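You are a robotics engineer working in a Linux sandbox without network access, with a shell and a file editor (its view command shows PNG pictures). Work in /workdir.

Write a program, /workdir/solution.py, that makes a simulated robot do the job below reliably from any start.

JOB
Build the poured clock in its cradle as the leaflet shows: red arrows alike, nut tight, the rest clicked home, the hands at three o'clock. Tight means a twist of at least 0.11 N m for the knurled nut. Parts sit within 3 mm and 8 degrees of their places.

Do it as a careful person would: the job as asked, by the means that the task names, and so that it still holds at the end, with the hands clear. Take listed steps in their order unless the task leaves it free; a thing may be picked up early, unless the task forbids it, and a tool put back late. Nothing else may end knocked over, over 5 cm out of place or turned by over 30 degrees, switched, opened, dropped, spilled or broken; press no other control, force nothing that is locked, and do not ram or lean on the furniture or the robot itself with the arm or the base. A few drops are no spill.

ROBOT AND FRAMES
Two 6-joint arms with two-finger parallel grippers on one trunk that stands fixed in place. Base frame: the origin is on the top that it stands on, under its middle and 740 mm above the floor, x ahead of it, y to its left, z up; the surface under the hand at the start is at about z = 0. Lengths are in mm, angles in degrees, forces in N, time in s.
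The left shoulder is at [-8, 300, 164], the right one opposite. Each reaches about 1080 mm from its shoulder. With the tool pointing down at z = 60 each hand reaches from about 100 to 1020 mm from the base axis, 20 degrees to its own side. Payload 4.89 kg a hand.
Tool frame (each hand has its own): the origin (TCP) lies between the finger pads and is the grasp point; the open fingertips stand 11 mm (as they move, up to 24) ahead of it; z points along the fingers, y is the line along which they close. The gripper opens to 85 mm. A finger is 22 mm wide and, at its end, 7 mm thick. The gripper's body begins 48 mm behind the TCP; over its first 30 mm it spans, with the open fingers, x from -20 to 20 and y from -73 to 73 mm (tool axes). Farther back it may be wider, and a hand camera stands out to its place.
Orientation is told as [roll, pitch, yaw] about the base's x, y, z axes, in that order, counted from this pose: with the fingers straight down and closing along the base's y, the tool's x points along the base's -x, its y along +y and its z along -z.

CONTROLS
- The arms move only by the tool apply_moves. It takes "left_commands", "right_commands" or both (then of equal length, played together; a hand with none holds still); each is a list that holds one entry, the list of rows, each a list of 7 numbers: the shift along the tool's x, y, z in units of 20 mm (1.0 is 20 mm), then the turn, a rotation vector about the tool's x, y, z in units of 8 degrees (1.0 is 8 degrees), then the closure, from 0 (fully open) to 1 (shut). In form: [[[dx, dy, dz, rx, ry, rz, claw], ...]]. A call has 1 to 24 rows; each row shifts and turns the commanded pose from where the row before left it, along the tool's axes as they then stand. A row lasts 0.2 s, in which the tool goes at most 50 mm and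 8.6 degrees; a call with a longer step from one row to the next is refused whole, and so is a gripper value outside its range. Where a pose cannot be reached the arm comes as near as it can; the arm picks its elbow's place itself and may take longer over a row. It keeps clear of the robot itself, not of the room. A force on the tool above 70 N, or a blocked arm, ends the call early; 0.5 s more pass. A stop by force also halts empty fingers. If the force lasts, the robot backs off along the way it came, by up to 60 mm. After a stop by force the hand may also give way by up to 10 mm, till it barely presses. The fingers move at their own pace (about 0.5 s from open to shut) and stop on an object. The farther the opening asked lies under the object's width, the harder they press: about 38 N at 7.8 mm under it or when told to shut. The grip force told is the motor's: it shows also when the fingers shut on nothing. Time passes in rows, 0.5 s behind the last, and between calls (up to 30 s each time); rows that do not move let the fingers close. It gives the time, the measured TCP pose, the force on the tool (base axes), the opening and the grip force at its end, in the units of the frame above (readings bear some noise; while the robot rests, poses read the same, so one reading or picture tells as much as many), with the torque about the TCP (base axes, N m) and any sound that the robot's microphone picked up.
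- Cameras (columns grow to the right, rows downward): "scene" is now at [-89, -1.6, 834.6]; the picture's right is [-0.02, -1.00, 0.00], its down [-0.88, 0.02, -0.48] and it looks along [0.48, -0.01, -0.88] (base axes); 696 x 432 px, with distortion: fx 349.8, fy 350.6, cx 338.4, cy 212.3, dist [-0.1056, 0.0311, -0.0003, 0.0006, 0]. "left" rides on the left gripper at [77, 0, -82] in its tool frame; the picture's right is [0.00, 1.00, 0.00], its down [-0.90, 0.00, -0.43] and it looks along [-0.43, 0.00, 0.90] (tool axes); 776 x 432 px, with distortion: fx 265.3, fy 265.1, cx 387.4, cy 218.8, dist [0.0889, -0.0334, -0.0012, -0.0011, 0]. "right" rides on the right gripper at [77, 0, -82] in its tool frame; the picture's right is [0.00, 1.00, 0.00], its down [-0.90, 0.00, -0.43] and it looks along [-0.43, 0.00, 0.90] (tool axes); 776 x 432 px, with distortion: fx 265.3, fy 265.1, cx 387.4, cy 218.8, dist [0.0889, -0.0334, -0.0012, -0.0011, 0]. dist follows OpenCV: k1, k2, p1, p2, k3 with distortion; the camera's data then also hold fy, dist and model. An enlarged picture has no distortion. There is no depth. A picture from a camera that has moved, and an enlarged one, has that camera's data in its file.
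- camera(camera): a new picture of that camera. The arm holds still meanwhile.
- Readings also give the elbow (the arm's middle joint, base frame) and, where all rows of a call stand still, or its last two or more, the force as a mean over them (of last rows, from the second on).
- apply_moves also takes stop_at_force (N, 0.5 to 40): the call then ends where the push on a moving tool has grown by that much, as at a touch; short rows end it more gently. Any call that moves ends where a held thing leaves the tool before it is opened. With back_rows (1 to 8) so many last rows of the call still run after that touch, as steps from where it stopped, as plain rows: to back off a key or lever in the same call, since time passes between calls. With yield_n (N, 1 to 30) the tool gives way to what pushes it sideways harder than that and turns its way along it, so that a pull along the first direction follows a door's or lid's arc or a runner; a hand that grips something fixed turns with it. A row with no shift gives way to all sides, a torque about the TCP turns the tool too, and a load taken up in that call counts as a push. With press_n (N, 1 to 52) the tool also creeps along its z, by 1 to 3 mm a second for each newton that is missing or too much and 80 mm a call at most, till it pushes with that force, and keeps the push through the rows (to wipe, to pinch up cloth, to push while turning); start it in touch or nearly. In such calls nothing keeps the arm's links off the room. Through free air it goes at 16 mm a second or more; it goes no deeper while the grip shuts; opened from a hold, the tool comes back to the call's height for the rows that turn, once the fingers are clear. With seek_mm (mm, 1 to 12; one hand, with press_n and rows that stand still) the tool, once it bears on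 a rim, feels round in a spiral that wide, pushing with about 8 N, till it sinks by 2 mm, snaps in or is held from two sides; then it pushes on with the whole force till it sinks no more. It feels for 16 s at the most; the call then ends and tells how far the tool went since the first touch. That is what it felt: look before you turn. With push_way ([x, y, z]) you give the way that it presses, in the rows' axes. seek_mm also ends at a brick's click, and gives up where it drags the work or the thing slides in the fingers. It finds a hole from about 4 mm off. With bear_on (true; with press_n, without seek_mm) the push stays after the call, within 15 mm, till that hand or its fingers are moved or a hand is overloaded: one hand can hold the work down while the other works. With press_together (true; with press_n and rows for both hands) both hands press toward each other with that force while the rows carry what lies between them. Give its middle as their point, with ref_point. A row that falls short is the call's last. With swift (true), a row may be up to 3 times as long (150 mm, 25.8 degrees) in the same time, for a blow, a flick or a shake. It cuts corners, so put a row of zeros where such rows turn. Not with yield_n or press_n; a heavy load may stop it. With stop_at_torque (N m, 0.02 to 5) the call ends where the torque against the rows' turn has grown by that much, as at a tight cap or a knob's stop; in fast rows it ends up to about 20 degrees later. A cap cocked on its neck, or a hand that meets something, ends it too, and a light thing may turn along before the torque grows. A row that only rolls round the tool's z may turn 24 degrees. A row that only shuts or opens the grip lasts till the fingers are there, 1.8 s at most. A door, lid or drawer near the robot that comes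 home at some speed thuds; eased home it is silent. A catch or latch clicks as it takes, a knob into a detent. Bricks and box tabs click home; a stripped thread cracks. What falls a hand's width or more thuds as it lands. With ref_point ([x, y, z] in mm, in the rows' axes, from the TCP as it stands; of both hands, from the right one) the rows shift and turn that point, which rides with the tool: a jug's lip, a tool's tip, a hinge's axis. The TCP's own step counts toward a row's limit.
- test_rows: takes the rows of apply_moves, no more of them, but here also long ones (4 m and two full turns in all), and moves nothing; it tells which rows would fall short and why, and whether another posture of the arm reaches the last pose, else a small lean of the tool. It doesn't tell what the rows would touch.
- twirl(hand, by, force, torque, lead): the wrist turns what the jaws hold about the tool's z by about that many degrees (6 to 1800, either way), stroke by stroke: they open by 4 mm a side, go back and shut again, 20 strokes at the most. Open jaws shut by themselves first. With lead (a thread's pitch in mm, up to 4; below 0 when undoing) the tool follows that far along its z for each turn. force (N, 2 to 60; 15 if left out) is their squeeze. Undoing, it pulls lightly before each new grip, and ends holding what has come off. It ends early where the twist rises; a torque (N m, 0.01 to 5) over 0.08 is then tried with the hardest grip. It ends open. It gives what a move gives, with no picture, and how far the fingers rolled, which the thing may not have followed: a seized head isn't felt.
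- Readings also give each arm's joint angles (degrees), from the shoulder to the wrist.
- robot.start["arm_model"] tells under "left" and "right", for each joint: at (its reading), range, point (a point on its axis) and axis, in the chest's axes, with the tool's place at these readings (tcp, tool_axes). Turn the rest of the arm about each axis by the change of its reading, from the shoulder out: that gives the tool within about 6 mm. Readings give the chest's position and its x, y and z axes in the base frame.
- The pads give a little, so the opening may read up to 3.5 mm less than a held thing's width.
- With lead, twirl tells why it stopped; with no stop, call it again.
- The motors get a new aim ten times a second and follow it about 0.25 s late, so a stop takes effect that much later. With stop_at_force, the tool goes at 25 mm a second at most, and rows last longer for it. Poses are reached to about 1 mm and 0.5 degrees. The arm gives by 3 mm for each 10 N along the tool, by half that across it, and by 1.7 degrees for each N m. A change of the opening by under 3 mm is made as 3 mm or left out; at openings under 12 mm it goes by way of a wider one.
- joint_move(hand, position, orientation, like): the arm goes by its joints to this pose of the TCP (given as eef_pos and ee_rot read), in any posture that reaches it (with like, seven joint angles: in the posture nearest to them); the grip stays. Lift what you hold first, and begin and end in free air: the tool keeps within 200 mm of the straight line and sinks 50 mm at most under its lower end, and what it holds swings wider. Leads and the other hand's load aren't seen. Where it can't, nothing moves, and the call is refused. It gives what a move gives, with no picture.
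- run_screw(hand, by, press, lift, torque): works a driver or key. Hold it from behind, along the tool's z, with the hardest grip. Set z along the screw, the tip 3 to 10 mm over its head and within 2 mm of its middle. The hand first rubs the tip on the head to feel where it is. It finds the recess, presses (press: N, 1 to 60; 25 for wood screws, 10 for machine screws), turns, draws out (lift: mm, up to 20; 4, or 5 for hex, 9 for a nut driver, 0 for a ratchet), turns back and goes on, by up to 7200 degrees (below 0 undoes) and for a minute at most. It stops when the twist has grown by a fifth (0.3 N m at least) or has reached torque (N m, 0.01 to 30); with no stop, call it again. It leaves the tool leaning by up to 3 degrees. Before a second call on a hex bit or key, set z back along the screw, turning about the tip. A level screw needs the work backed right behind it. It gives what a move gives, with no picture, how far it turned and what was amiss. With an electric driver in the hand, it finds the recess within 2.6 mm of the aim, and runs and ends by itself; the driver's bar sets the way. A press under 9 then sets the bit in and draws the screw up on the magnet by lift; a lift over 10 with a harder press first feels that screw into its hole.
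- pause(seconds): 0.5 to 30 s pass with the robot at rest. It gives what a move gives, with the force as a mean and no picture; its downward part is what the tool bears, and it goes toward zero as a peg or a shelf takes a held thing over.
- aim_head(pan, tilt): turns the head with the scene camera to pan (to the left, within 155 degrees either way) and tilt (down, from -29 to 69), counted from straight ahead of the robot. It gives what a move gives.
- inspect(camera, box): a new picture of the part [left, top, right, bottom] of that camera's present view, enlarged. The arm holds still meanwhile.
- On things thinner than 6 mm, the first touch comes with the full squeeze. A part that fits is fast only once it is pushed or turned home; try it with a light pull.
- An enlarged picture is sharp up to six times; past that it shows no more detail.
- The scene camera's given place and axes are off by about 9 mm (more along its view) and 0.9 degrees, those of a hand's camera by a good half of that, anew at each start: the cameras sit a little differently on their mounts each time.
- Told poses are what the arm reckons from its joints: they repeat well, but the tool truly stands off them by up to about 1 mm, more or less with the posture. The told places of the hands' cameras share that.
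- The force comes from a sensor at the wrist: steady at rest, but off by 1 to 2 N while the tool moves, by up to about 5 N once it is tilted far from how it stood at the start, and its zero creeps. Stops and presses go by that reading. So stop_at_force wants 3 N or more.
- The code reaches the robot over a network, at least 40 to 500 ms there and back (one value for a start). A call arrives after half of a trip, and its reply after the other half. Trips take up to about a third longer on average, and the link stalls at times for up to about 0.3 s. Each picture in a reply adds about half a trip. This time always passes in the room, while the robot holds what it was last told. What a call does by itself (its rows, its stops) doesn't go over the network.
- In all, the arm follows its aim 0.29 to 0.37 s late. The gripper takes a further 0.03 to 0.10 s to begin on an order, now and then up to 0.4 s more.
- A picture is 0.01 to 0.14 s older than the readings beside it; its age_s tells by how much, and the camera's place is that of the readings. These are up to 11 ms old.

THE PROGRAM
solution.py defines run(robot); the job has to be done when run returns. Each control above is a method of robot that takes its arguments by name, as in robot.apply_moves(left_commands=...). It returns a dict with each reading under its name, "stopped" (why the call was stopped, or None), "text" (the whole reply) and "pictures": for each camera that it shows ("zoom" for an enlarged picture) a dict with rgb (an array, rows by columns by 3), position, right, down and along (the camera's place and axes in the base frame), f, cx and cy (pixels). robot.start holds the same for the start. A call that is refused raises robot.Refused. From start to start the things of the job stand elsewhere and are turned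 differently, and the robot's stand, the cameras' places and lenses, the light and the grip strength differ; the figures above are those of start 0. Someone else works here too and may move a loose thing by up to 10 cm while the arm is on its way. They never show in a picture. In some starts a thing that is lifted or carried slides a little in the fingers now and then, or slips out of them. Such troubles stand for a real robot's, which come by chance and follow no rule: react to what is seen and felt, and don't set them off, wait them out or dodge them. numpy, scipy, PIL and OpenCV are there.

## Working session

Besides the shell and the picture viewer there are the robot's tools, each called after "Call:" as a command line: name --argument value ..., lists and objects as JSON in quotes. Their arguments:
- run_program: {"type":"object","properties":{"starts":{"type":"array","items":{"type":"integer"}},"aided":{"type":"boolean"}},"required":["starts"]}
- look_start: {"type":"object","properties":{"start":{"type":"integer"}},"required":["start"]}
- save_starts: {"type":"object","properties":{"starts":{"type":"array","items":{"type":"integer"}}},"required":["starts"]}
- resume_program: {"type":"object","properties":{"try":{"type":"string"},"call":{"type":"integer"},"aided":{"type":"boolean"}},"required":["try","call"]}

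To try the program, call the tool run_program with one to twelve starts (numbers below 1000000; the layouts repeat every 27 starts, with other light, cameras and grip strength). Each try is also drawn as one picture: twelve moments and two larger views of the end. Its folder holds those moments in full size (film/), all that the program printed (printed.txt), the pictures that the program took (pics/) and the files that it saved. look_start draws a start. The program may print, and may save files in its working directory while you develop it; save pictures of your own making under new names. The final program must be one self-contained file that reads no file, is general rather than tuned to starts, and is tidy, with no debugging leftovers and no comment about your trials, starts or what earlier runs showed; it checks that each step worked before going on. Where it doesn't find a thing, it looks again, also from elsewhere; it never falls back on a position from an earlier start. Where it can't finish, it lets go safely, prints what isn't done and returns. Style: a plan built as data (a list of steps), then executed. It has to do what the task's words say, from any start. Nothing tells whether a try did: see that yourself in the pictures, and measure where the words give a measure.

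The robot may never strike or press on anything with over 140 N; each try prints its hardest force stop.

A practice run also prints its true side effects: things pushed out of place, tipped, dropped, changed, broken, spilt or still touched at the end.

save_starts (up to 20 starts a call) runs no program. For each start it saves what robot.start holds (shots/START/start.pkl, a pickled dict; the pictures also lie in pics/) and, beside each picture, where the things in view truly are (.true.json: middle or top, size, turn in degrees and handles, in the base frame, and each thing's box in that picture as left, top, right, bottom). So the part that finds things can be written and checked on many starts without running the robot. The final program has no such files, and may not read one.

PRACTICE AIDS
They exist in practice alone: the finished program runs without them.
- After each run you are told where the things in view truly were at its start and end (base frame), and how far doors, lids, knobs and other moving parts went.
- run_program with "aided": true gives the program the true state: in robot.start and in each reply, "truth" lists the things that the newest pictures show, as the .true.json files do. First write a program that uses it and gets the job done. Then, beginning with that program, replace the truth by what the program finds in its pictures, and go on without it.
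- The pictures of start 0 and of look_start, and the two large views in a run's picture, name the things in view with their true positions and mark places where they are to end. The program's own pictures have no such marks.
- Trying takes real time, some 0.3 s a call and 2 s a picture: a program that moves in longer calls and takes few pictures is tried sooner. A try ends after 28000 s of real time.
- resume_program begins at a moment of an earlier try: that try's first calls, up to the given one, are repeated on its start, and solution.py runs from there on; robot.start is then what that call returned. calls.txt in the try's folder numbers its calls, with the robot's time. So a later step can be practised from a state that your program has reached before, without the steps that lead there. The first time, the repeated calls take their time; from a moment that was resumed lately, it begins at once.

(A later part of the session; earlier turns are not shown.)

```bash
cd /workdir; cat src/60_build.py
```

```text
# ---------------------------------------------------------------- the job

PIN_TOP, THREAD_START = 100.5, 78.0
HOME_HEIGHT = {WASHER: FACE_TOP, NUT: 72.0, HOUR_HAND: 82.0, MINUTE_HAND: 89.0, CAP: 95.5}
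NUT_TORQUE = 0.16


class Builder:
    """The steps of the job. Each checks its own result, raises Trouble if that is wanting, and can be taken up again."""

    def __init__(self, robot):
        self.rig = Rig(robot)
        self.scout = Scout(self.rig)
        self.room = self.handler = None
        self.free_sockets = {LARGE: [0, 3, 6, 9], SMALL: [1, 2, 4, 5, 7, 8, 10, 11]}

    def look_round(self):
        self.scout.find_fixtures()
        self.room, self.handler = self.scout.room, Handler(self.rig, self.scout)
        self.room.drying_block = [Solid.rod(self.scout.find_face(), 0, 0, 52, -FACE_TOP, -FACE_THICKNESS)]
        self.scout.survey()

    def clear_cradle(self):
        """Moves aside the parts that the face would cover; looks longer while the kit is not all accounted for."""
        centre, empty_looks = self.room.cradle.p, 0

        def covered_later(thing):
            return thing.kind is not MOVEMENT and apart(thing.middle, centre) < CLOCK_ZONE

        for look in range(7):
            self.scout.look_round(centre, self.scout.side + 30 * look + vec(45, 135, -135, -45))
            moved = {thing: self.handler.work_free(thing) for thing in self.scout.each(covered_later)}
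            if any(moved.values()):
                continue
            if any(apart(thing.middle, centre) < PLATE_RADIUS + 5 for thing in moved):
                break
            empty_looks += 1
            if self.room.complete or empty_looks > 1:
                return
        raise Trouble("a part cannot be got out of the cradle")

    def seat_movement(self):
        cradle = self.room.cradle
        poses = [flat_pose(at_height(cradle.p, NEST_FLOOR), cradle.yaw + turned) for turned in (0, 90, 180, 270)]
        self.lay_in(Seats(MOVEMENT, poses, 18, 3), gap=24)

    def lay_face(self):
        """Lays the face a little anticlockwise, as the nut will take it along."""
        goal = flat_pose(at_height(self.room.cradle.p, FACE_TOP), self.room.cradle.yaw + 2)
        for _ in range(4):
            face = self.scout.find_face()
            if apart(face.p, goal.p) < 3 and abs(wrap(face.yaw - goal.yaw)) < 3.5:
                return
            FaceCarry(self.rig, self.room, goal).run()
            self.room.face = goal
        raise Trouble("the face does not lie as the cradle's arrow shows")

    def thread_washer(self):
        self.lay_in(Seats.round(WASHER, [self.on_shaft(FACE_TOP)], PIN_TOP + 5 - FACE_TOP, 5), gap=13)

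    def screw_nut(self):
        rig, home = self.rig, flat_pose(self.on_shaft(HOME_HEIGHT[NUT]), 0)
        self.place(Seats.round(NUT, [self.on_shaft(THREAD_START)], PIN_TOP + 5 - THREAD_START, 2.5))
        for _ in range(5):
            hand, above = self.feel_top(NUT, home, 12, lead=25)
            if not -2.3 < above < 10:
                rig.withdraw(hand, 30 * UP)
                self.give_up_seat(NUT)
            hand = self.come_down(home.p + (max(above, 0) + 3) * UP, NUT.width, 30, lead=25)
            tight = rig.twirl(hand, float(np.clip(360 * (above + 1), 360, 1100)), NUT_TORQUE, lead=1.0)
            rig.withdraw(hand, 30 * UP)
            if tight and abs(above) < 2:
                return self.note(NUT, home)
        raise Trouble("the nut does not get tight")

    def measure_face(self):
        if apart(self.scout.find_face().p, self.room.cradle.p) > 3:
            raise Trouble("the face has shifted in the cradle")

    def square_face(self):
        """Turns the face back by its six o'clock marker if it has crept round on the shaft."""
        rig, cradle = self.rig, self.room.cradle
        for limit in (3.5, 3.5, 4.5, 6):
            face = self.scout.find_face_by_markers()
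            if abs(wrap(face.yaw - cradle.yaw)) < limit:
                return
            marker, goal = (flat_pose(face.p, yaw).to_base(SOCKETS[6]) for yaw in (face.yaw, cradle.yaw))
            hand = self.come_down(marker + 2.5 * UP, 24, 24, lead=15, yaws=[cradle.yaw])
            rig.touch(hand, rig.aim[hand].shifted(goal - marker + 3 * unit(goal - marker)), force=10, step=1.5)
            rig.move(hand, rig.aim[hand].shifted(-2 * unit(goal - marker)))
            rig.withdraw(hand, 30 * UP)
        raise Trouble("the face does not turn back to where the arrows are alike")

    def set_marker(self, kind):
        sockets = {i: self.room.face.to_base(SOCKETS[i]) for i in self.free_sockets[kind]}
        home = self.click_in(Seats.round(kind, sockets.values(), PEG + 6, 4), gap=0)
        self.free_sockets[kind].remove(min(sockets, key=lambda i: apart(sockets[i], home.p)))

    def set_hand(self, kind, hour):
        home = flat_pose(self.on_shaft(HOME_HEIGHT[kind]), self.room.face.yaw - 30 * hour)
        if self.room.still_loose([kind]):
            self.click_in(Seats(kind, [home], PIN_TOP + 5 - home.p[2], 4), gap=8)
        hand, _ = self.scout.stand_over(home.p, self.scout.OVER_CLOCK, self.scout.side)
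        askew = self.scout.find_blade(hand, kind, home)
        if askew is None or abs(askew) > 7:
            raise Trouble(f"the {kind.name} does not point at {hour}")

    def set_cap(self):
        self.click_in(Seats.round(CAP, [self.on_shaft(HOME_HEIGHT[CAP])], 10, 2.6), gap=0)

    def stand_back(self):
        for hand in HANDS:
            self.rig.park(hand)

    def on_shaft(self, height):
        return at_height(self.room.face.p, height)

    def note(self, kind, home):
        self.room.fitted.append(Thing(kind, home))
        self.handler.entered = None
        return home

    def give_up_seat(self, kind):
        """Has a part that is not where it was put looked for again."""
        self.scout.leads.append(self.handler.entered.p)
        self.handler.entered = None
        raise Trouble(f"the {kind.name} is not in its seat")

    def place(self, seats, force=0):
        """Fetches a part, lowers it into a seat and lets go, unless an earlier try may have left it there; tells where."""
        if self.handler.entered is None:
            hand = self.handler.fetch(seats)
            self.handler.insert(hand, seats)
            if force and not self.rig.clicked:
                self.rig.press(hand, force)
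                self.rig.press(hand, 3, rows=5)
            self.handler.let_go(hand)
        return self.handler.entered

    def lay_in(self, seats, gap):
        """Places a part and feels with fingertips that stand a gap apart whether it lies right down."""
        home = self.place(seats)
        hand, above = self.feel_top(seats.kind, home, gap, lead=25)
        self.rig.withdraw(hand, 50 * UP)
        return self.note(seats.kind, home) if -1.6 < above < 2.5 else self.give_up_seat(seats.kind)

    def click_in(self, seats, gap):
        """Places a part and, until it clicks, presses on it ever harder with fingertips that stand a gap apart."""
        rig, kind, home = self.rig, seats.kind, self.place(seats, force=14)
        if not rig.clicked:
            hand, above = self.feel_top(kind, home, gap, lead=12)
            for force in (20, 32, 44, 52) if -2.5 < above < 4 else ():
                if not rig.clicked:
                    rig.press(hand, force, rows=10)
            rig.withdraw(hand, 45 * UP)
        if not rig.clicked:
            hand, above = self.feel_top(kind, home, gap, lead=12)
            rig.withdraw(hand, 20 * UP)
            if not -2.5 < above < 4:
                self.give_up_seat(kind)
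            if above > 0.8:
                raise Trouble(f"the {kind.name} has not clicked home")
        return self.note(kind, home)

    def come_down(self, point, width, gap, lead, yaws=(0, 45, -45, 90, -90)):
        """Lowers a hand's fingertips, a gap apart, to where they would be at a point when shut to a width; tells the hand."""
        rig = self.rig
        for hand, yaw in product(sorted(HANDS, key=lambda h: apart(rig.aim[h].p, point)), yaws):
            pose = Pose(point + tip_ahead(width) * UP, tool_down(yaw))
            if rig.arms[hand].can_take(pose):
                rig.park(OTHER[hand])
                if rig.aim[hand].p[2] < pose.p[2] + lead:
                    rig.withdraw(hand, (pose.p[2] + lead - rig.aim[hand].p[2]) * UP)
                if path := rig.route(hand, pose.shifted(lead * UP), [pose]):
                    rig.grip(hand, gap)
                    rig.follow(hand, path, rest=2)
                    rig.settle(hand, pose.shifted(lead * UP))
                    rig.touch(hand, pose)
                    return hand
        raise Trouble(f"no hand reaches {point.round()}")

    def feel_top(self, kind, home, gap, lead):
        """Brings fingertips down on a part; tells the hand, and how far above its home the part stands."""
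        hand = self.come_down(home.p + (kind.height - 3) * UP, gap, gap, lead + 3)
        return hand, self.rig.pose(hand).p[2] - tip_ahead(gap) - home.p[2] - kind.height

    def recover(self):
        """Gets the hands empty and out of the way, and has things looked at from another side next time."""
        self.scout.side = wrap(self.scout.side + 70)
        with suppress(Trouble):
            if self.handler:
                self.handler.empty_hands()
            self.stand_back()


@dataclass
class Step:
    words: str
    action: callable
    arguments: tuple = ()


PLAN = [
    Step("find the cradle, the rack, the face and the loose parts", Builder.look_round),
    Step("move aside what the face would cover", Builder.clear_cradle),
    Step("lay the movement in the nest", Builder.seat_movement),
    Step("lay the face on it, red arrows alike", Builder.lay_face),
    Step("put the washer on the shaft", Builder.thread_washer),
    Step("screw the nut tight", Builder.screw_nut),
    Step("check that the face has kept its place", Builder.measure_face),
    *[Step(f"click large marker {n + 1} of 4 home", Builder.set_marker, (LARGE,)) for n in range(4)],
    Step("check that the red arrows are still alike", Builder.square_face),
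    *[Step(f"click small marker {n + 1} of 8 home", Builder.set_marker, (SMALL,)) for n in range(8)],
    Step("check the red arrows once more", Builder.square_face),
    Step("click the hour hand on, pointing at three", Builder.set_hand, (HOUR_HAND, 3)),
    Step("click the minute hand on, pointing at twelve", Builder.set_hand, (MINUTE_HAND, 12)),
    Step("click the cap on", Builder.set_cap),
    Step("take the hands clear", Builder.stand_back),
]
ATTEMPTS = 8


def carry_out(builder, step):
    """Tries a step until it has worked; tells whether it has."""
    for _ in range(ATTEMPTS):
        try:
            step.action(builder, *step.arguments)
            return True
        except (Trouble, builder.rig.robot.Refused) as trouble:
            print(f"{step.words}: {trouble}")
            builder.recover()
    return False


def run(robot):
    builder = Builder(robot)
    for number, step in enumerate(PLAN):
        if not carry_out(builder, step):
            print("Not done:", "; ".join(step.words for step in PLAN[number:]))
            return
    print("The clock is built.")
```

```bash
cd /workdir; cat src/40_rig.py src/45_scout.py
```

```text
# ---------------------------------------------------------------- moving and looking

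class Rig:
    """The robot's controls in terms of base-frame poses."""

    def __init__(self, robot):
        self.robot = robot
        self.state = dict(robot.start)
        chest = Pose(np.array(self.state["chest position"]), np.array(self.state["chest axes"]).T)
        self.arms = {h: Arm(self.state["arm_model"][h], chest) for h in HANDS}
        self.aim = {h: self.pose(h) for h in HANDS}
        self.claw = {h: 1 - min(self.gap(h), FULL_GAP) / FULL_GAP for h in HANDS}
        self.lens = {name: View.of(picture) for name, picture in self.state["pictures"].items()}
        self.mount = {h: Pose(self.pose(h).to_local(self.lens[h].camera.p), self.pose(h).R.T @ self.lens[h].camera.R)
                      for h in HANDS}
        self.lay_by = {h: [Pose(at_height(arm.base + 440 * heading(SIDE[h] * angle), min(330 + 3 * angle, 550)), tool_down(0))
                           for angle in range(25, 116, 5)] for h, arm in self.arms.items()}
        self.tall = []
        self.clicked = False
        self.correction = {name: Pose(np.zeros(3), np.eye(3)) for name in self.lens}

    def parked(self, hand):
        """Whether an arm is at the end of its lay-by: swung outwards, where it leaves the table to the other."""
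        return norm(self.aim[hand].p - self.lay_by[hand][-1].p) < 20

    def pose(self, hand):
        angles = Rotation.from_euler("xyz", self.state[hand + "_ee_rot"], degrees=True)
        return Pose(np.array(self.state[hand + "_eef_pos"], float), angles.as_matrix() @ tool_down(0))

    def gap(self, hand):
        return self.state[hand + "_finger_gap"]

    def force(self, hand):
        return np.array(self.state.get(hand + "_mean force", self.state[hand + "_force"]), float)

    def call(self, control, **arguments):
        reply = getattr(self.robot, control)(**arguments)
        if "time_s" in reply:
            self.state = reply
        self.clicked |= bool(re.search("snap|click", str(reply.get("heard"))))
        return reply

    def row(self, hand, start, end):
        shift, spin = start.to_local(end.p) / 20, turn_between(start.R, end.R) / 8
        return [float(x) for x in (*shift, *spin, self.claw[hand])]

    def play(self, paths, rest=0, **options):
        """Runs one row to each pose of the paths; tells why it ended early, or None."""
        count = max(len(path) for path in paths.values()) + rest
        paths = {h: [self.aim[h]] + path + [(path or [self.aim[h]])[-1]] * (count - len(path)) for h, path in paths.items()}
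        for first in range(0, count, 24):
            last = min(first + 24, count)
            rows = {h + "_commands": [[self.row(h, *path[i:i + 2]) for i in range(first, last)]]
                    for h, path in paths.items()}
            stopped = self.call("apply_moves", **rows, **options)["stopped"]
            row = re.search(r"row (\d+).*on the row's line", stopped or "")
            for hand, path in paths.items():
                now, self.aim[hand] = self.pose(hand), path[last]
                if row:
                    self.aim[hand] = nearest_on(path[first:first + int(row[1]) + 1], now)
                elif stopped or "press_n" in options:
                    self.aim[hand] = now
                elif norm(now.p - path[last].p) > 16 or norm(turn_between(now.R, path[last].R)) > 5:
                    self.aim[hand], stopped = now, "fell short"
            if "left the tool" in (stopped or ""):
                raise Lost("a part slipped out of the fingers")
            if stopped:
                return stopped
        return None

    @staticmethod
    def line(start, end, step=45.0, spin=8.0):
        change = turn_between(start.R, end.R)
        count = int(max(1, np.ceil(norm(end.p - start.p) / step), np.ceil(norm(change) / spin)))
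        return [between(start, end, t) for t in np.arange(1, count + 1) / count]

    def move(self, hand, pose, step=45.0, rest=0, **options):
        return self.play({hand: self.line(self.aim[hand], pose, step)}, rest, **options)

    def move_both(self, goals, step, rest=0, **options):
        """Takes both hands in step along straight lines."""
        shares = np.linspace(0, 1, max(len(self.line(self.aim[h], goals[h], step)) for h in HANDS) + 1)[1:]
        return self.play({h: [between(self.aim[h], goals[h], share) for share in shares] for h in HANDS}, rest, **options)

    def settle(self, hand, pose):
        """Brings a hand in free air to a pose, making up for any drift of the commanded pose."""
        for _ in range(2):
            now = self.pose(hand)
            if norm(now.p - pose.p) < 0.8 and norm(turn_between(now.R, pose.R)) < 0.45:
                return
            if norm(self.aim[hand].p - pose.p) < 0.01 and norm(turn_between(self.aim[hand].R, pose.R)) < 0.01:
                self.aim[hand] = between(self.aim[hand], now, 0.75)
            self.move(hand, pose, rest=2)

    def touch(self, hand, pose, force=4.0, step=3.0):
        """Goes gently to a pose or until something is in the way; tells how far short of it the hand is."""
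        self.move(hand, pose, step, stop_at_force=force)
        if norm(self.pose(hand).p - self.aim[hand].p) > 2:
            self.aim[hand] = self.pose(hand)
        return norm(self.aim[hand].p - pose.p)

    def press(self, hand, force, rows=8, **options):
        """Pushes straight down with a force."""
        down = [float(x) for x in -self.aim[hand].R[2]]
        return self.play({hand: [self.aim[hand]] * rows}, press_n=force, push_way=down, **options)

    def withdraw(self, hand, shift):
        """Moves off whatever the hand bears on, and learns where the commanded pose has got to."""
        self.move(hand, self.aim[hand].shifted(shift), step=20, rest=2)
        self.aim[hand] = self.pose(hand)

    def reaches(self, hand, pose, solids):
        """Whether an arm can take a pose with its links clear of the other, parked arm and of some solids."""
        arm, other = self.arms[hand], OTHER[hand]
        if not arm.can_take(pose):
            return False
        points, radii = arm.balls(pose)
        outer = arm.links[:, 0] > 2
        whole = np.r_[points, pose.to_base(hand_outline())], np.r_[radii, np.zeros(len(hand_outline()))]
        return ((clearance(solids, points[outer]) - radii[outer]).min() > 12
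                and gap_between(*whole, *self.arms[other].balls(self.lay_by[other][-1])) > 58)

    @staticmethod
    def keeps_off(path, solids, margin):
        """Whether a hand stays so far from some solids along a path, or about as far as it is at the path's ends."""
        points = [pose.to_base(hand_skin(40, 12)) for pose in path]
        gaps = [solid.distance(points).min(1) for solid in solids]
        return all(gap.min() > min(margin, gap[0] - 1, gap[-1] - 1) for gap in gaps)

    def can_follow(self, paths):
        """Whether the joints allow the paths, and the robot stays clear of itself."""
        rows = {}
        for hand, path in paths.items():
            arm, path = self.arms[hand], [self.aim[hand]] + path
            angles = [arm.solve(pose) for pose in path]
            if any(q is None for q in angles) or np.abs(np.diff(angles, axis=0)).max() > 45:
                return False
            if min(arm.room(pose) for pose in path[1:]) < min(1.5, arm.room(path[0])):
                return False
            path = [path[i] for i in np.unique(np.linspace(0, len(path) - 1, 25).round().astype(int))]
            rows[hand + "_commands"] = [[self.row(hand, a, b) for a, b in zip(path, path[1:])]]
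        try:
            return "short" not in self.call("test_rows", **rows)["text"]
        except self.robot.Refused:
            return False

    def route(self, hand, goal, then=(), height=TRAVEL_HEIGHT, solids=()):
        """A path to a pose from which those in then can follow; over everything on the table, or lower and clear of solids."""
        way_out = self.lay_by[hand][::-1] if self.parked(hand) else []
        start = [self.aim[hand], *way_out][-1]
        (lean0, yaw0), (lean1, yaw1) = lean_and_yaw(start.R), lean_and_yaw(goal.R)
        if apart(start.p, goal.p) < 12 and norm(turn_between(start.R, goal.R)) < 12:
            height = 0.0
        height += 2.5 * max(norm(lean0) - 45, norm(lean1) - 45, 0)
        first, last = (at_height(p, max(p[2], height)) for p in (start.p, goal.p))
        onward = [p for a, b in zip([goal, *then], then) for p in self.line(a, b)]
        middle = (first + last) / 2
        detours = [middle, vec(330, middle[1], middle[2]), vec(280, SIDE[hand] * 130, middle[2] + 40),
                   vec(380, middle[1] * 0.6, middle[2] + 90)]
        for via, swing in product(detours, sorted(wrap(yaw1 - yaw0) + vec(-360, 0, 360), key=abs)[:2]):
            length = norm(via - first) + norm(last - via)
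            count = int(np.ceil(max(length / 42, (abs(swing) + norm(lean1 - lean0)) / 8, 1)))
            knot = norm(via - first) / max(length, 1e-6)
            path = way_out + (self.line(start, Pose(first, start.R)) if norm(first - start.p) > 1 else [])
            for t in np.arange(1, count + 1) / count:
                p = [np.interp(t, [0, knot, 1], column) for column in np.array([first, via, last]).T]
                lean = Rotation.from_rotvec(lean0 + (lean1 - lean0) * t, degrees=True).as_matrix()
                path.append(Pose(np.array(p), lean @ tool_down(yaw0 + swing * t)))
            path += self.line(path[-1], goal) if norm(last - goal.p) > 1 else []
            whole = [self.aim[hand], *path]
            if self.keeps_off(whole, self.tall, 4) and self.keeps_off(whole, solids, 12) and self.can_follow({hand: path + onward}):
                return path
        return None

    def travel(self, hand, goal, rest=0):
        path = self.route(hand, goal)
        if path is None:
            raise Trouble(f"the {hand} hand has no way to {goal.p.round()}")
        self.follow(hand, path, rest)

    def follow(self, hand, path, rest=0):
        stopped = self.play({hand: path}, rest)
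        if stopped:
            raise Trouble(f"the {hand} hand was held up: {stopped}")

    def park(self, hand):
        if self.parked(hand):
            return
        gate, *onward = self.lay_by[hand]
        if not (path := self.route(hand, gate, onward)):
            self.move(hand, Pose(at_height(self.aim[hand].p, gate.p[2]), self.aim[hand].R))
            self.call("joint_move", hand=hand, position=list(map(float, gate.p)), orientation=[0, 0, 0],
                      like=list(map(float, np.insert(self.arms[hand].solve(gate), 2, 0))))
            self.aim[hand], path = self.pose(hand), [gate]
        self.follow(hand, path + onward)

    def by_nearness(self, point):
        """The hands, the one that suits a point best first."""
        return sorted(HANDS, key=lambda hand: apart(point, self.arms[hand].base) + 70 * self.parked(hand))

    def twirl(self, hand, angle, torque, lead):
        """Turns what is between the jaws stroke by stroke; tells whether it got as tight as asked."""
        reply = self.call("twirl", hand=hand, by=angle, force=15, torque=torque, lead=lead)
        self.aim[hand] = self.pose(hand)
        self.set_gap(hand, self.gap(hand))
        return "rose to the torque" in (reply["stopped"] or "")

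    def set_gap(self, hand, gap):
        self.claw[hand] = float(np.clip(1 - gap / FULL_GAP, 0, 1))

    def grip(self, hand, gap):
        self.set_gap(hand, gap)
        self.play({hand: [self.aim[hand]]})
        return self.gap(hand)

    def camera_at(self, hand, pose):
        mount = self.mount[hand]
        return replace(self.lens[hand], camera=Pose(pose.to_base(mount.p), pose.R @ mount.R))

    def look(self, camera, point=None, zoom=1.0):
        """A picture of that camera, enlarged round a point."""
        lens = self.lens[camera]
        if camera in HANDS:
            lens = self.camera_at(camera, self.pose(camera)).mounted(self.correction[camera])
        size = vec(*lens.rgb.shape[1::-1])
        half = size / zoom / 2
        middle = size / 2 if point is None else np.clip(lens.project(point), half, size - half)
        reply = self.call("inspect", camera=camera, box=[float(x) for x in (*(middle - half), *(middle + half))])
        return View.of(reply["pictures"]["zoom"]).mounted(self.correction[camera])


# ---------------------------------------------------------------- looking for things

class Scout:
    """Takes the hand cameras round the table and keeps the model of the room up to date."""

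    HIGH = [vec(10, 0, 245)]
    OVER_CLOCK = [vec(45, 0, 170)]
    ASKANCE = [vec(25, 0, 110)]
    CLOSE = [vec(25, -50, 100), vec(25, 50, 100)]

    def __init__(self, rig):
        self.rig = rig
        self.room = None
        self.rounds = self.vain_searches = 0
        self.side = 0.0
        self.leads = []
        self.nothing_at = []

    def overview(self, tilt):
        """A picture of the table from the head, with the arms out of its way."""
        rig = self.rig
        for hand in HANDS:
            rig.park(hand)
        rig.call("aim_head", pan=0, tilt=tilt)
        rig.lens["scene"] = View.of(rig.call("camera", camera="scene")["pictures"]["scene"])
        return rig.look("scene", vec(330, 0, 0), 1.7)

    def find_fixtures(self):
        """Finds rack and cradle, and on the way how the hand cameras truly sit."""
        for tilt in (64, 58, 69):
            view = self.overview(tilt)
            rack = rack_in(view, flat_pose(vec(300, -100, RACK_TOP), 0), (220, 380), 1.4)[0]
            if rack is not None:
                break
        else:
            raise Trouble("the rack does not show")
        rack = Pose(at_height(rack.p, RACK_TOP), rack.R)
        centre = cradle_in(view, flat_pose(at_height(rack.to_base(vec(30, 230, 0)), PLATE_TOP), 0), 90)
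        rig, sightings = self.rig, []
        rig.tall = Room(rack, flat_pose(at_height(centre, 0), rack.yaw), []).tall
        for hand in HANDS:
            rig.park(OTHER[hand])
            sightings += self.sight_rack(hand, rack)
        mounts, rack = adjust_mounts(sightings, rack)
        rig.correction.update(mounts)
        self.room = Room(rack, flat_pose(at_height(centre, 0), rack.yaw), rig.arms.values())
        cradles = []
        for yaw in (90, -90, 0, 180):
            hand, _ = self.stand_over(at_height(centre, 50), self.OVER_CLOCK, yaw)
            cradles += filter(None, [cradle_from(rig.look(hand, centre, 1.2), centre)])
            if len(cradles) == 2:
                self.room = Room(rack, between(*cradles, 0.5), rig.arms.values())
                return self.find_leaflet()
        raise Trouble("the cradle does not show clearly")

    def find_leaflet(self):
        """Narrows the space that is kept clear for the leaflet to where it truly stands."""
        rig, room = self.rig, self.room
        around = flat_pose(room.cradle.to_base(vec(190, -25, 0)), room.cradle.yaw)
        for back, aside in ((135, 0), (190, 40), (100, -40)):
            hand, _ = self.stand_over(around.to_base(vec(-back, aside, 75)), self.OVER_CLOCK)
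            if foot := leaflet_in(rig.look(hand, around.p, 1.1), around):
                room.leaflet = leaflet_at(foot, LEAFLET_HALF + 6)
                break
        rig.tall = room.tall

    def sight_rack(self, hand, rack):
        sightings = []
        for yaw, pitch, height in ((90, 0, 135), (0, 0, 110), (0, 20, 140), (-90, 0, 135), (-180, 0, 110),
                                   (-45, 0, 120), (45, 20, 150), (135, -20, 120), (-135, 20, 150)):
            pose = holding(vec(45, 0, height), rack.p, tool_axes(yaw * SIDE[hand], pitch))
            path = len(sightings) < 5 and self.rig.arms[hand].can_take(pose) and self.rig.route(hand, pose)
            if path:
                self.rig.follow(hand, path, rest=2)
                view = self.rig.look(hand, rack.p, 1.7)
                holes = rack_sighting(view, rack)
                sightings += [(hand, view, *holes)] if holes else []
        if len(sightings) < 3:
            raise Trouble(f"the {hand} camera does not see the rack's holes")
        return sightings

    def stand_over(self, point, offsets, yaw=0.0):
        """Brings a hand to the first of some poses that have a point at these offsets, in as plain sight as can be."""
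        rig, choices = self.rig, []
        for (rank, hand), pitch, swing in product(enumerate(rig.by_nearness(point)), (0, 20, 40, -20, -36), range(-180, 180, 30)):
            poses = [holding(offset, point, tool_axes(yaw + swing, pitch)) for offset in offsets]
            hidden = max(self.room.hidden(rig.camera_at(hand, pose).camera.p, point + circle(5, 6)) for pose in poses)
            choices.append((1500 * hidden + 350 * rank + max(3.5 * pitch, -10 * pitch) + abs(swing), hand, poses))
        choices.sort(key=lambda choice: choice[0])
        for _, hand, poses in islice((choice for choice in choices if self.suits(*choice[1:])), 16):
            rig.park(OTHER[hand])
            if path := rig.route(hand, poses[0], poses[1:]):
                rig.follow(hand, path, rest=2)
                return hand, poses
        raise Trouble(f"no camera gets a view of {point.round()}")

    def suits(self, hand, poses):
        solids, points = self.room.walls + [self.room.table], hand_skin(round(self.rig.gap(hand)), 10)
        return all(self.rig.reaches(hand, pose, solids) and clearance(solids, pose.to_base(points)).min() > 15 for pose in poses)

    def find_face(self):
        """Measures the face where it was last seen, else wherever it is near the cradle."""
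        room = self.room
        places = [room.face.p] if room.face else []
        places += [room.cradle.to_base(vec(x, y, FACE_TOP)) for x, y in ((20, 260), (-120, 330), (60, 420), (0, 0), (-120, -150), (60, -250))]
        for place, yaw in product(places, (0, -60)):
            known = room.face is not None and place is room.face.p
            hand, _ = self.stand_over(place, self.OVER_CLOCK, yaw)
            view = self.rig.look(hand, place, 1.3 if known else 1.0)
            rough = face_in(view, flat_pose(place, 0), 130 if known else 240, 1.0 if known else 1.3)
            if rough is None:
                continue
            if apart(rough.p, place) > 25 or not known:
                hand, _ = self.stand_over(rough.p, self.OVER_CLOCK, yaw)
                view = self.rig.look(hand, rough.p, 1.3)
            face, rings = face_from_rings([view], rough)
            if rings >= 6 and (face := by_arrow(view, face)):
                room.face = face
                return face
        raise Trouble("the face is nowhere to be seen")

    def find_face_by_markers(self):
        """Measures the face in the cradle by its four large markers."""
        hand, _ = self.stand_over(self.room.face.p, self.OVER_CLOCK, self.side)
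        face = face_from_markers(self.rig.look(hand, self.room.face.p, 1.3), self.room.face)
        if face is None:
            raise Trouble("the large markers do not all show in their places")
        self.room.shift_face(face)
        return face

    def find_socket(self, hand, point):
        """Where a socket is now, as the face can turn a little on the shaft and with the movement in its nest."""
        face, ring = self.room.face, ring_near(self.rig.look(hand, point, 3.0), flat_pose(point, 0))
        if ring is None:
            return point
        self.room.shift_face(face.turned(turn(UP, bearing(ring - face.p) - bearing(point - face.p)), face.p))
        return ring

    def find_blade(self, hand, kind, hub):
        """By how much a hand of the clock is turned away from a pose over the face; None if it does not show."""
        return blade_in(self.rig.look(hand, hub.to_base(vec(30, 0, 0)), 2.0), kind, hub)

    def scan(self, hand, centre, zoom, reach=400.0, faintest=0.5):
        """Brings the list of loose parts up to date for what a hand's camera sees from where it is."""
        rig, room = self.rig, self.room
        view, own = rig.look(hand, centre, zoom), [Solid.box(rig.pose(hand), *spans) for spans in fingers(rig.gap(hand))]
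        on_face = centre[2] > FACE_TOP - 3
        sweep = Sweep.of_face(view, room, own) if on_face else Sweep.of_table(view, centre, room, own)
        room.things = [thing for thing in room.things if not sweep.misses(thing)]
        for thing in room.things:
            sweep.hide(thing.solids)
        for blobs in sweep.blobs(faintest):
            point, kinds = blobs[0].point, room.still_loose([kind for blob in blobs for kind in blob.kinds])
            if not kinds or not room.within(point) or apart(point, centre) > reach:
                continue
            size = 2 * max(kind.reach for kind in kinds) + 45
            close = rig.look(hand, point, np.clip(1.63 * norm(point - view.camera.p) / size, 1, 6))
            for blob in blobs:
                if thing := identify(room, [close], blob, 0.025 * min(self.vain_searches, 2)):
                    room.add(thing)
                    sweep.hide(thing.solids)
                    break

    def survey_spots(self):
        """Places to look at, one round over the table; each round looks from another side and between the last."""
        cradle, odd = self.room.cradle.p, self.rounds % 2
        rows = [(cradle[0] + 90 - 60 * odd, (130, -110, -380)), (cradle[0] - 120 - 60 * odd, (-380, -110, 130))]
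        spots = [vec(x, cradle[1] + y + (130 * odd if y > 0 else -60 * odd), 0) for x, ys in rows for y in ys]
        return spots + [vec(50 - 50 * odd, 170, 0), vec(50 - 50 * odd, -170, 0)]

    def survey(self, done=lambda: False):
        """Goes once round the table, or until what is wanted has turned up."""
        yaw, spots = (0, 100, -100, 180)[self.rounds % 4], self.survey_spots()
        self.rounds += not done()
        for spot in sorted(spots, key=lambda spot: self.rig.by_nearness(spot)[0]):
            if done():
                return
            try:
                hand, _ = self.stand_over(spot, self.HIGH, yaw)
            except Trouble:
                continue
            self.scan(hand, spot, 1.4)

    def look_round(self, point, yaws):
        """Scans a place from several sides."""
        for yaw in yaws:
            with suppress(Trouble):
                hand, _ = self.stand_over(at_height(point, max(point[2], 50)), self.OVER_CLOCK, yaw)
                self.scan(hand, point, 1.2)

    def look_under_face(self, done):
        """Scans the cradle's plate slantwise between the posts, until what is wanted has turned up."""
        for angle in range(15, 360, 60):
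            spot = self.room.cradle.to_base(62 * heading(angle) + (PLATE_TOP + 6) * UP)
            with suppress(Trouble):
                if not done():
                    self.scan(self.stand_over(spot, self.ASKANCE, angle + 180)[0], spot, 2.2, 70, faintest=0.25)

    def examine(self, thing):
        """Looks closely from two sides at a part and at what lies round it; None if it is not there."""
        rig, room, middle = self.rig, self.room, thing.middle
        long = thing.kind not in SMALL_KINDS
        side = self.side + 110 * self.letdowns(thing)
        hand, poses = self.stand_over(middle, [offset + long * 30 * UP for offset in self.CLOSE], side)
        zoom = 2.2 if long else 4.0
        views = [rig.look(hand, middle, zoom)]
        rig.move(hand, poses[1], rest=2)
        views.append(rig.look(hand, middle, zoom))
        room.forget(thing)
        kinds = [MOVEMENT] if thing.kind is MOVEMENT else POINTERS if long else SMALL_KINDS
        blob = Blob(middle, kinds, thing.pose.yaw + np.arange(-8, 9, 4) if kinds is POINTERS else None)
        mirrors_table = thing.kind.colour == "silver" and thing.foot < RACK_TOP
        found = identify(room, views[::-1], blob, 0.14 if mirrors_table else 0.04 + 0.05 * min(self.letdowns(thing), 2))
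        if found:
            room.add(found)
        else:
            self.nothing_at.append(middle)
        self.scan(hand, middle, 1.2, thing.kind.reach + 70 if found else 400)
        return found and room.add(found)

    def letdowns(self, thing):
        """How often a close look or the fingers have found nothing where a part now seems to be."""
        return sum(norm(point - thing.middle) < 10 for point in self.nothing_at)

    def still_there(self, hand, thing):
        """Whether a hand's camera sees a part where it was measured, or at least cannot tell."""
        kind, view = thing.kind, self.rig.look(hand, thing.middle, 4.0 if thing.kind in SMALL_KINDS else 2.0)
        if self.room.hidden(view.camera.p, thing.middle + circle(3, 4)):
            return True
        patch = Patch(view, thing.middle, kind.reach + 8, 0.28 * max(1.0, kind.reach / 25))
        fit, pose = refine(kind, thing.pose, [patch], vec(2, 2, 0.3, 1, 1, 10))
        return fit > 0.7 * thing.fit and norm(pose.to_base(kind.middle) - thing.middle) < 2

    def each(self, wanted):
        """Yields the wanted ones of the parts that are known, one after the other and freshly measured."""
        done = []
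        for _ in range(16):
            things = [thing for thing in self.room.things
                      if wanted(thing) and thing not in done and self.letdowns(thing) < 3 + self.vain_searches]
            if not things:
                return
            done.append(min(things, key=lambda thing: (self.letdowns(thing), thing.sure, -thing.fit)))
            try:
                done.append(self.examine(done[-1]))
            except Trouble:
                continue
            if done[-1] and wanted(done[-1]):
                yield done[-1]

    def search(self, kind):
        """Looks for a part of a kind: where one was lost, among those that may have been mistaken, then all round."""
        def known():
            return any(thing.kind is kind and not self.letdowns(thing) for thing in self.room.things)

        while self.leads and not known():
            lead = self.leads.pop()
            for place in [at_height(lead, 0), self.room.face.p][::1 if apart(lead, self.room.face.p) > FACE_RADIUS else -1]:
                self.look_round(place, (yaw for yaw in (self.side, self.side + 150) if not known()))
        if not known():
            list(self.each(lambda thing: not thing.sure and thing.kind.colour == kind.colour and not known()))
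        self.survey(known)
        self.look_round(self.room.face.p, [self.side] * (not known()))
        if apart(self.room.face.p, self.room.cradle.p) < 20:
            self.look_under_face(known)
        self.vain_searches += not known()
```

```bash
cd /workdir; cat dev/full.py dev/spy.py dev/proxy_head.py dev/proxy_tail.py dev/off.py tmp/z.py dev/st.sh; cat src/10_geom.py | grep -n "def \|class "
```

```text
# ---- dev wrapper: checkpoints before each step, resuming, notes in the log
import sys as _sys, types as _types, io as _io
_mod=_types.ModuleType('sol'); _sys.modules['sol']=_mod
for _n,_c in list(globals().items()):
    if isinstance(_c,type) and _c.__module__==Pose.__module__ or isinstance(_c,type) and _c.__module__=='sol': _c.__module__='sol'; setattr(_mod,_n,_c)
    elif isinstance(_c,type) and _n in ('Arm Kind Solid Thing Room View Plan Patch Blob Sweep Rig Scout Hold Grip Planner Seats Handler Builder').split(): _c.__module__='sol'; setattr(_mod,_n,_c)
def _ids(): return {k.name:k for k in SMALL_KINDS+[HOUR_HAND,MINUTE_HAND,MOVEMENT]}
def save_state(b,i):
    r=b.rig.robot
    class P(_pk.Pickler):
        def persistent_id(s,o): return 'robot' if o is r else o.name if isinstance(o,Kind) else None
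    with open(f'cp_{r.n}.pkl','wb') as f: P(f).dump((b,i,r.n))
def load_state(robot,path):
    class U(_pk.Unpickler):
        def persistent_load(s,k): return robot if k=='robot' else _ids()[k]
    b,i,robot.n=U(open(path,'rb')).load(); return b,i
def _wrap(cls,name,show=lambda *a,**k:'',out=None):
    f=getattr(cls,name)
    def g(self,*a,**k):
        t0=_time.time(); log('>>',name,show(*a,**k)); r=f(self,*a,**k)
        if out: log('<<',name,out(r),f'{_time.time()-t0:.0f}s')
        return r
    setattr(cls,name,g)
def _t(t,*a,**k): return t and f'{t.kind.name} {_r(t.middle)} t{t.tilt:.0f} b{bearing(t.pose.R[:,2]) if t.tilt>9 else t.pose.yaw:.0f} fit{t.fit:.2f}'
_wrap(Scout,'examine',_t,_t); _wrap(Scout,'search',lambda k:k.name); _wrap(Scout,'still_there',out=str); _wrap(Scout,'find_face',out=lambda f:f'{_r(f.p)} {f.yaw:.1f}')
_wrap(Handler,'grasp',lambda h,t,g:f'{h} {_t(t)} w{g.hold.width:.1f} gap{g.gap:.0f} skew{g.hold.cost:.1f} lean{lean_of(-g.pose.R[:,2]):.0f} held{_r(g.held.p)} at{_r(g.pose.p)}')
for _n in ('set_aside','work_free','nudge'): _wrap(Handler,_n,_t,str)
for _n in ('hand_over','put_down'): _wrap(Handler,_n,str)
_wrap(Handler,'bring_over',out=lambda p:_r(p[0].p)); _wrap(Scout,'find_blade',out=str); _wrap(Scout,'find_face_by_markers',out=lambda f:f'{_r(f.p)} {f.yaw:.1f}'); _wrap(Scout,'find_leaflet',out=str); _wrap(Builder,'feel_top',out=lambda r:f'{r[1]:.1f}')
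_wrap(Scout,'find_socket',lambda h,p:_r(p),_r)
_print=print
def print(*a): log('!!',*a); _SAID.append(' '.join(map(str,a)))
_SAID=[]
def run(robot):
    global print
    cfg=dict(resume=None,stop=99,patch=None); cfg.update(globals().get('CFG',{}))
    b,i=load_state(robot,cfg['resume']) if cfg['resume'] else (Builder(robot),0)
    if cfg['patch']: cfg['patch'](b)
    try:
        for i in range(i,min(len(PLAN),cfg['stop'])):
            robot.cap=_time.time()+cfg.get('cap',900); save_state(b,i); log('STEP',i,robot.n,PLAN[i].words,f'real{_time.time()-robot.t0:.0f} cpu{_time.process_time():.0f}')
            if not carry_out(b,PLAN[i]): _SAID.append(f'GAVE UP at {i}'); break
        else: save_state(b,i+1); _SAID.append('DONE')
        robot.cap=1e18
        if b.room and i>3:
            c=at_height(b.room.cradle.p,75); h,_=b.scout.stand_over(c,[vec(45,0,150)]); snap(b.rig,'end',h,c,1.4); b.stand_back()
    finally:
        print=_print; print(' | '.join(s.split(': ')[-1][:45] for s in _SAID)[-200:])
# ---- records what identify is given, for offline work
_identify=identify; _look=Rig.look; _ID=[]; _RB=[None]
def _spy_look(self,*a,**k):
    v=_look(self,*a,**k); v.n=self.robot.n; _RB[0]=self.robot; return v
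Rig.look=_spy_look
def identify(room,views,blob,len_=0):
    t0=_time.time(); t=_identify(room,views,blob,len_)
    _ID.append(dict(views=[(v.n,v.camera.p,v.camera.R,v.focal,v.centre) for v in views],point=blob.point,kinds=[k.name for k in blob.kinds],yaws=blob.yaws,
        rack=(room.rack.p,room.rack.R),cradle=(room.cradle.p,room.cradle.R),face=room.face and (room.face.p,room.face.R),truth=_RB[0].truth,
        out=t and (t.kind.name,t.pose.p,t.pose.R,t.fit)))
    _pk.dump(_ID,open('ident.pkl','wb'))
    log('ID',len(views),t and f'{t.kind.name} {t.fit:.2f} {_r(t.middle)} tilt{t.tilt:.0f}' or _r(blob.point),f'{_time.time()-t0:.1f}s')
    return t
import pickle as _pk, time as _time, traceback as _tb
_L=open('log.txt','w')
def log(*a): _L.write(' '.join(map(str,a))+'\n'); _L.flush()
def _r(x): return '['+' '.join(f'{v:.1f}' for v in x)+']'
class Proxy:
    def __init__(s,robot):
        s._r=robot; s.Refused=robot.Refused; s.start=robot.start; s.n=0; s.cap=1e18; s._f=open('calls.pkl','wb'); s.truth=robot.start.get('truth'); s.t0=_time.time()
        s.known={(t['name'],tuple(t['centre'])):t for t in s.truth or []}
        _pk.dump(robot.start,s._f)
    def __getattr__(s,name):
        def f(**kw):
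            if _time.time()>s.cap: raise TimeoutError('step cap')
            s.n+=1
            try: o=getattr(s._r,name)(**kw)
            except s.Refused as e:
                log(s.n,name,'REFUSED',e); _pk.dump((s.n,name,kw,('refused',str(e))),s._f); s._f.flush(); raise
            lite=dict(o); lite['pictures']={k:{a:b for a,b in p.items() if a!='rgb'} for k,p in o.get('pictures',{}).items()}
            _pk.dump((s.n,name,kw,lite),s._f); s._f.flush()
            if o.get('truth'): s.truth=o['truth']; s.known.update({(t['name'],tuple(t['centre'])):t for t in s.truth})
            hands=[h for h in ('left','right') if h+'_commands' in kw or kw.get('hand')==h] or (['left','right'] if name=='pause' else [])
            opt={k:v for k,v in kw.items() if not k.endswith('_commands') and k!='box'}
            t=f"{s.n} {name[:5]} t={o.get('time_s','')} {opt or ''}"
            if 'time_s' in o:
                for h in hands:
                    t+=f" {h[0].upper()}{len(kw[h+'_commands'][0]) if h+'_commands' in kw else ''} p{_r(o[h+'_eef_pos'])} r{_r(o[h+'_ee_rot'])} F{_r(o.get(h+'_mean force',o[h+'_force']))} g{o[h+'_finger_gap']}/{o[h+'_finger_force']:.0f}"
            known=('time_s','left_','right_','chest ','head pan','right joints allow','left joints allow','truth')
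            extra=[l for l in o['text'].split('\n') if not l.startswith(known)] if name not in('inspect','camera') else []
            log(t,'|'.join(extra)[:400])
            return o
        return f
_run=run
def run(robot):
    p=Proxy(robot)
    try: _run(p)
    except Exception: log(_tb.format_exc()); print('CAP' if 'step cap' in _tb.format_exc() else _tb.format_exc()[-500:])
    print('real',round(_time.time()-p.t0),'s')
# offline planner harness
from data import *
import time
KN={k.name:k for k in SMALL_KINDS+POINTERS+[MOVEMENT]}
class _O:
    def __setstate__(s,d): s.__dict__.update(d)
def load_cp(path):
    G=globals()
    class U(pickle.Unpickler):
        def persistent_load(s,k): return None if k=='robot' else KN[k]
        def find_class(s,m,n): return G.get(n,_O) if m=='sol' else super().find_class(m,n)
    return U(open(path,'rb')).load()
def last_cp(d): return max(glob.glob(d+'/cp_*.pkl'),key=lambda f:int(f.split('_')[-1][:-4]))
def rebuilt(d,path=None):
    b=load_cp(path or last_cp(d))[0]
    class R: start=calls(d)[0]
    rig=Rig(R); room=Room(b.room.rack,b.room.cradle,rig.arms.values()); room.face=b.room.face; room.things=b.room.things
    rig.aim={h:rig.lay_by[h][-1] for h in HANDS}
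    return rig,room,Planner(rig,room),b
def fresh(path):
    """checkpoint with a room rebuilt by the current source"""
    b=load_cp(path if path.endswith('.pkl') else last_cp(path))[0]; o=b.room; rig=b.rig
    room=Room(o.rack,o.cradle,rig.arms.values())
    for k in ('face','things','fitted','leaflet','drying_block'): setattr(room,k,getattr(o,k))
    rig.aim={h:rig.lay_by[h][-1] for h in HANDS}; rig.tall=room.tall
    return rig,room,Planner(rig,room),b
class StubRobot:
    class Refused(Exception): pass
    def test_rows(s,**k): return {'text':'ok'}
from off import *
from multiprocessing import Pool
rig,room,pl,b=fresh('/workdir/runs/035_start83'); rig.robot=StubRobot(); room.things=[]
R0=Room(room.rack,room.cradle,[])
print([round(float(clearance(R0.tall,holding(vec(45,0,h),room.rack.p+14*UP,tool_axes(s*y,p)).to_base(hand_skin(85,12))).min())) for s in (1,-1) for y,p,h in ((90, 0, 135), (0, 0, 110), (0, 20, 140), (-90, 0, 135), (-180, 0, 110),(-45, 0, 120), (45, 20, 150), (135, -20, 120), (-135, 20, 150))])
def one(a):
    kn,tilt,r,ang=a; k=KN[kn]; t0=time.time()
    t=Thing(k,resting(k,tilt,37*ang,room.cradle.p+r*heading(ang)+9*UP))
    if min(s.distance(t.pose.to_base(k.points)).min() for s in room.cradle_parts)<0: return '.'
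    if next(pl.picks(t,any_holds(t),STEEP_PITCHES),None): return 'g'
    return 'p' if next(pl.pushes(t),None) else 'X'
with Pool(2) as p:
  for kn,tilt in (('washer',0),('nut',0),('cap',90)):
    for r in (95,80,65,50):
        t0=time.time(); print(kn,r,''.join(p.map(one,[(kn,tilt,r,a) for a in range(-168,180,30)],1)),round(time.time()-t0),flush=True)
#!/bin/bash
# st.sh DIR [from-step] [to-step] : the main events
awk -v a=${2:-0} -v b=${3:-99} '/^STEP/{on=($2>=a&&$2<=b)} on' $1/log.txt | grep -E '^(STEP|>> (grasp|hand|search|put)|<< (feel|bring|set_a|nudge|exam|find_f|find_b|still_there F)|!!|Traceback)' | sed -e 's/small marker/sm/g; s/large marker/lg/g; s/<< examine/ex/; s/^!! [^:]*:/!!/' | awk '{k=$0; gsub(/[0-9.]+s$/,"",k); if(k!=p) print; p=k}' | cut -c1-${W:-120}
3:def vec(*values):
7:def norm(v):
11:def unit(v):
15:def at_height(p, z):
19:def apart(a, b):
24:def heading(angle):
28:def bearing(v):
32:def wrap(angle, period=360.0):
36:def turn(axis, angle):
40:def turn_between(a, b):
45:def angle_about(axis, a, b):
50:def lean_of(axis):
55:def tool_down(yaw):
60:def tool_axes(yaw, pitch=0.0):
65:def lean_and_yaw(axes):
73:class Pose:
77:    def to_base(self, local):
80:    def to_local(self, points):
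83:    def shifted(self, shift):
86:    def turned(self, rotation, about):
90:    def yaw(self):
94:def flat_pose(centre, yaw):
98:def holding(local, point, axes):
103:def between(start, end, share):
108:def nearest_on(path, pose):
```

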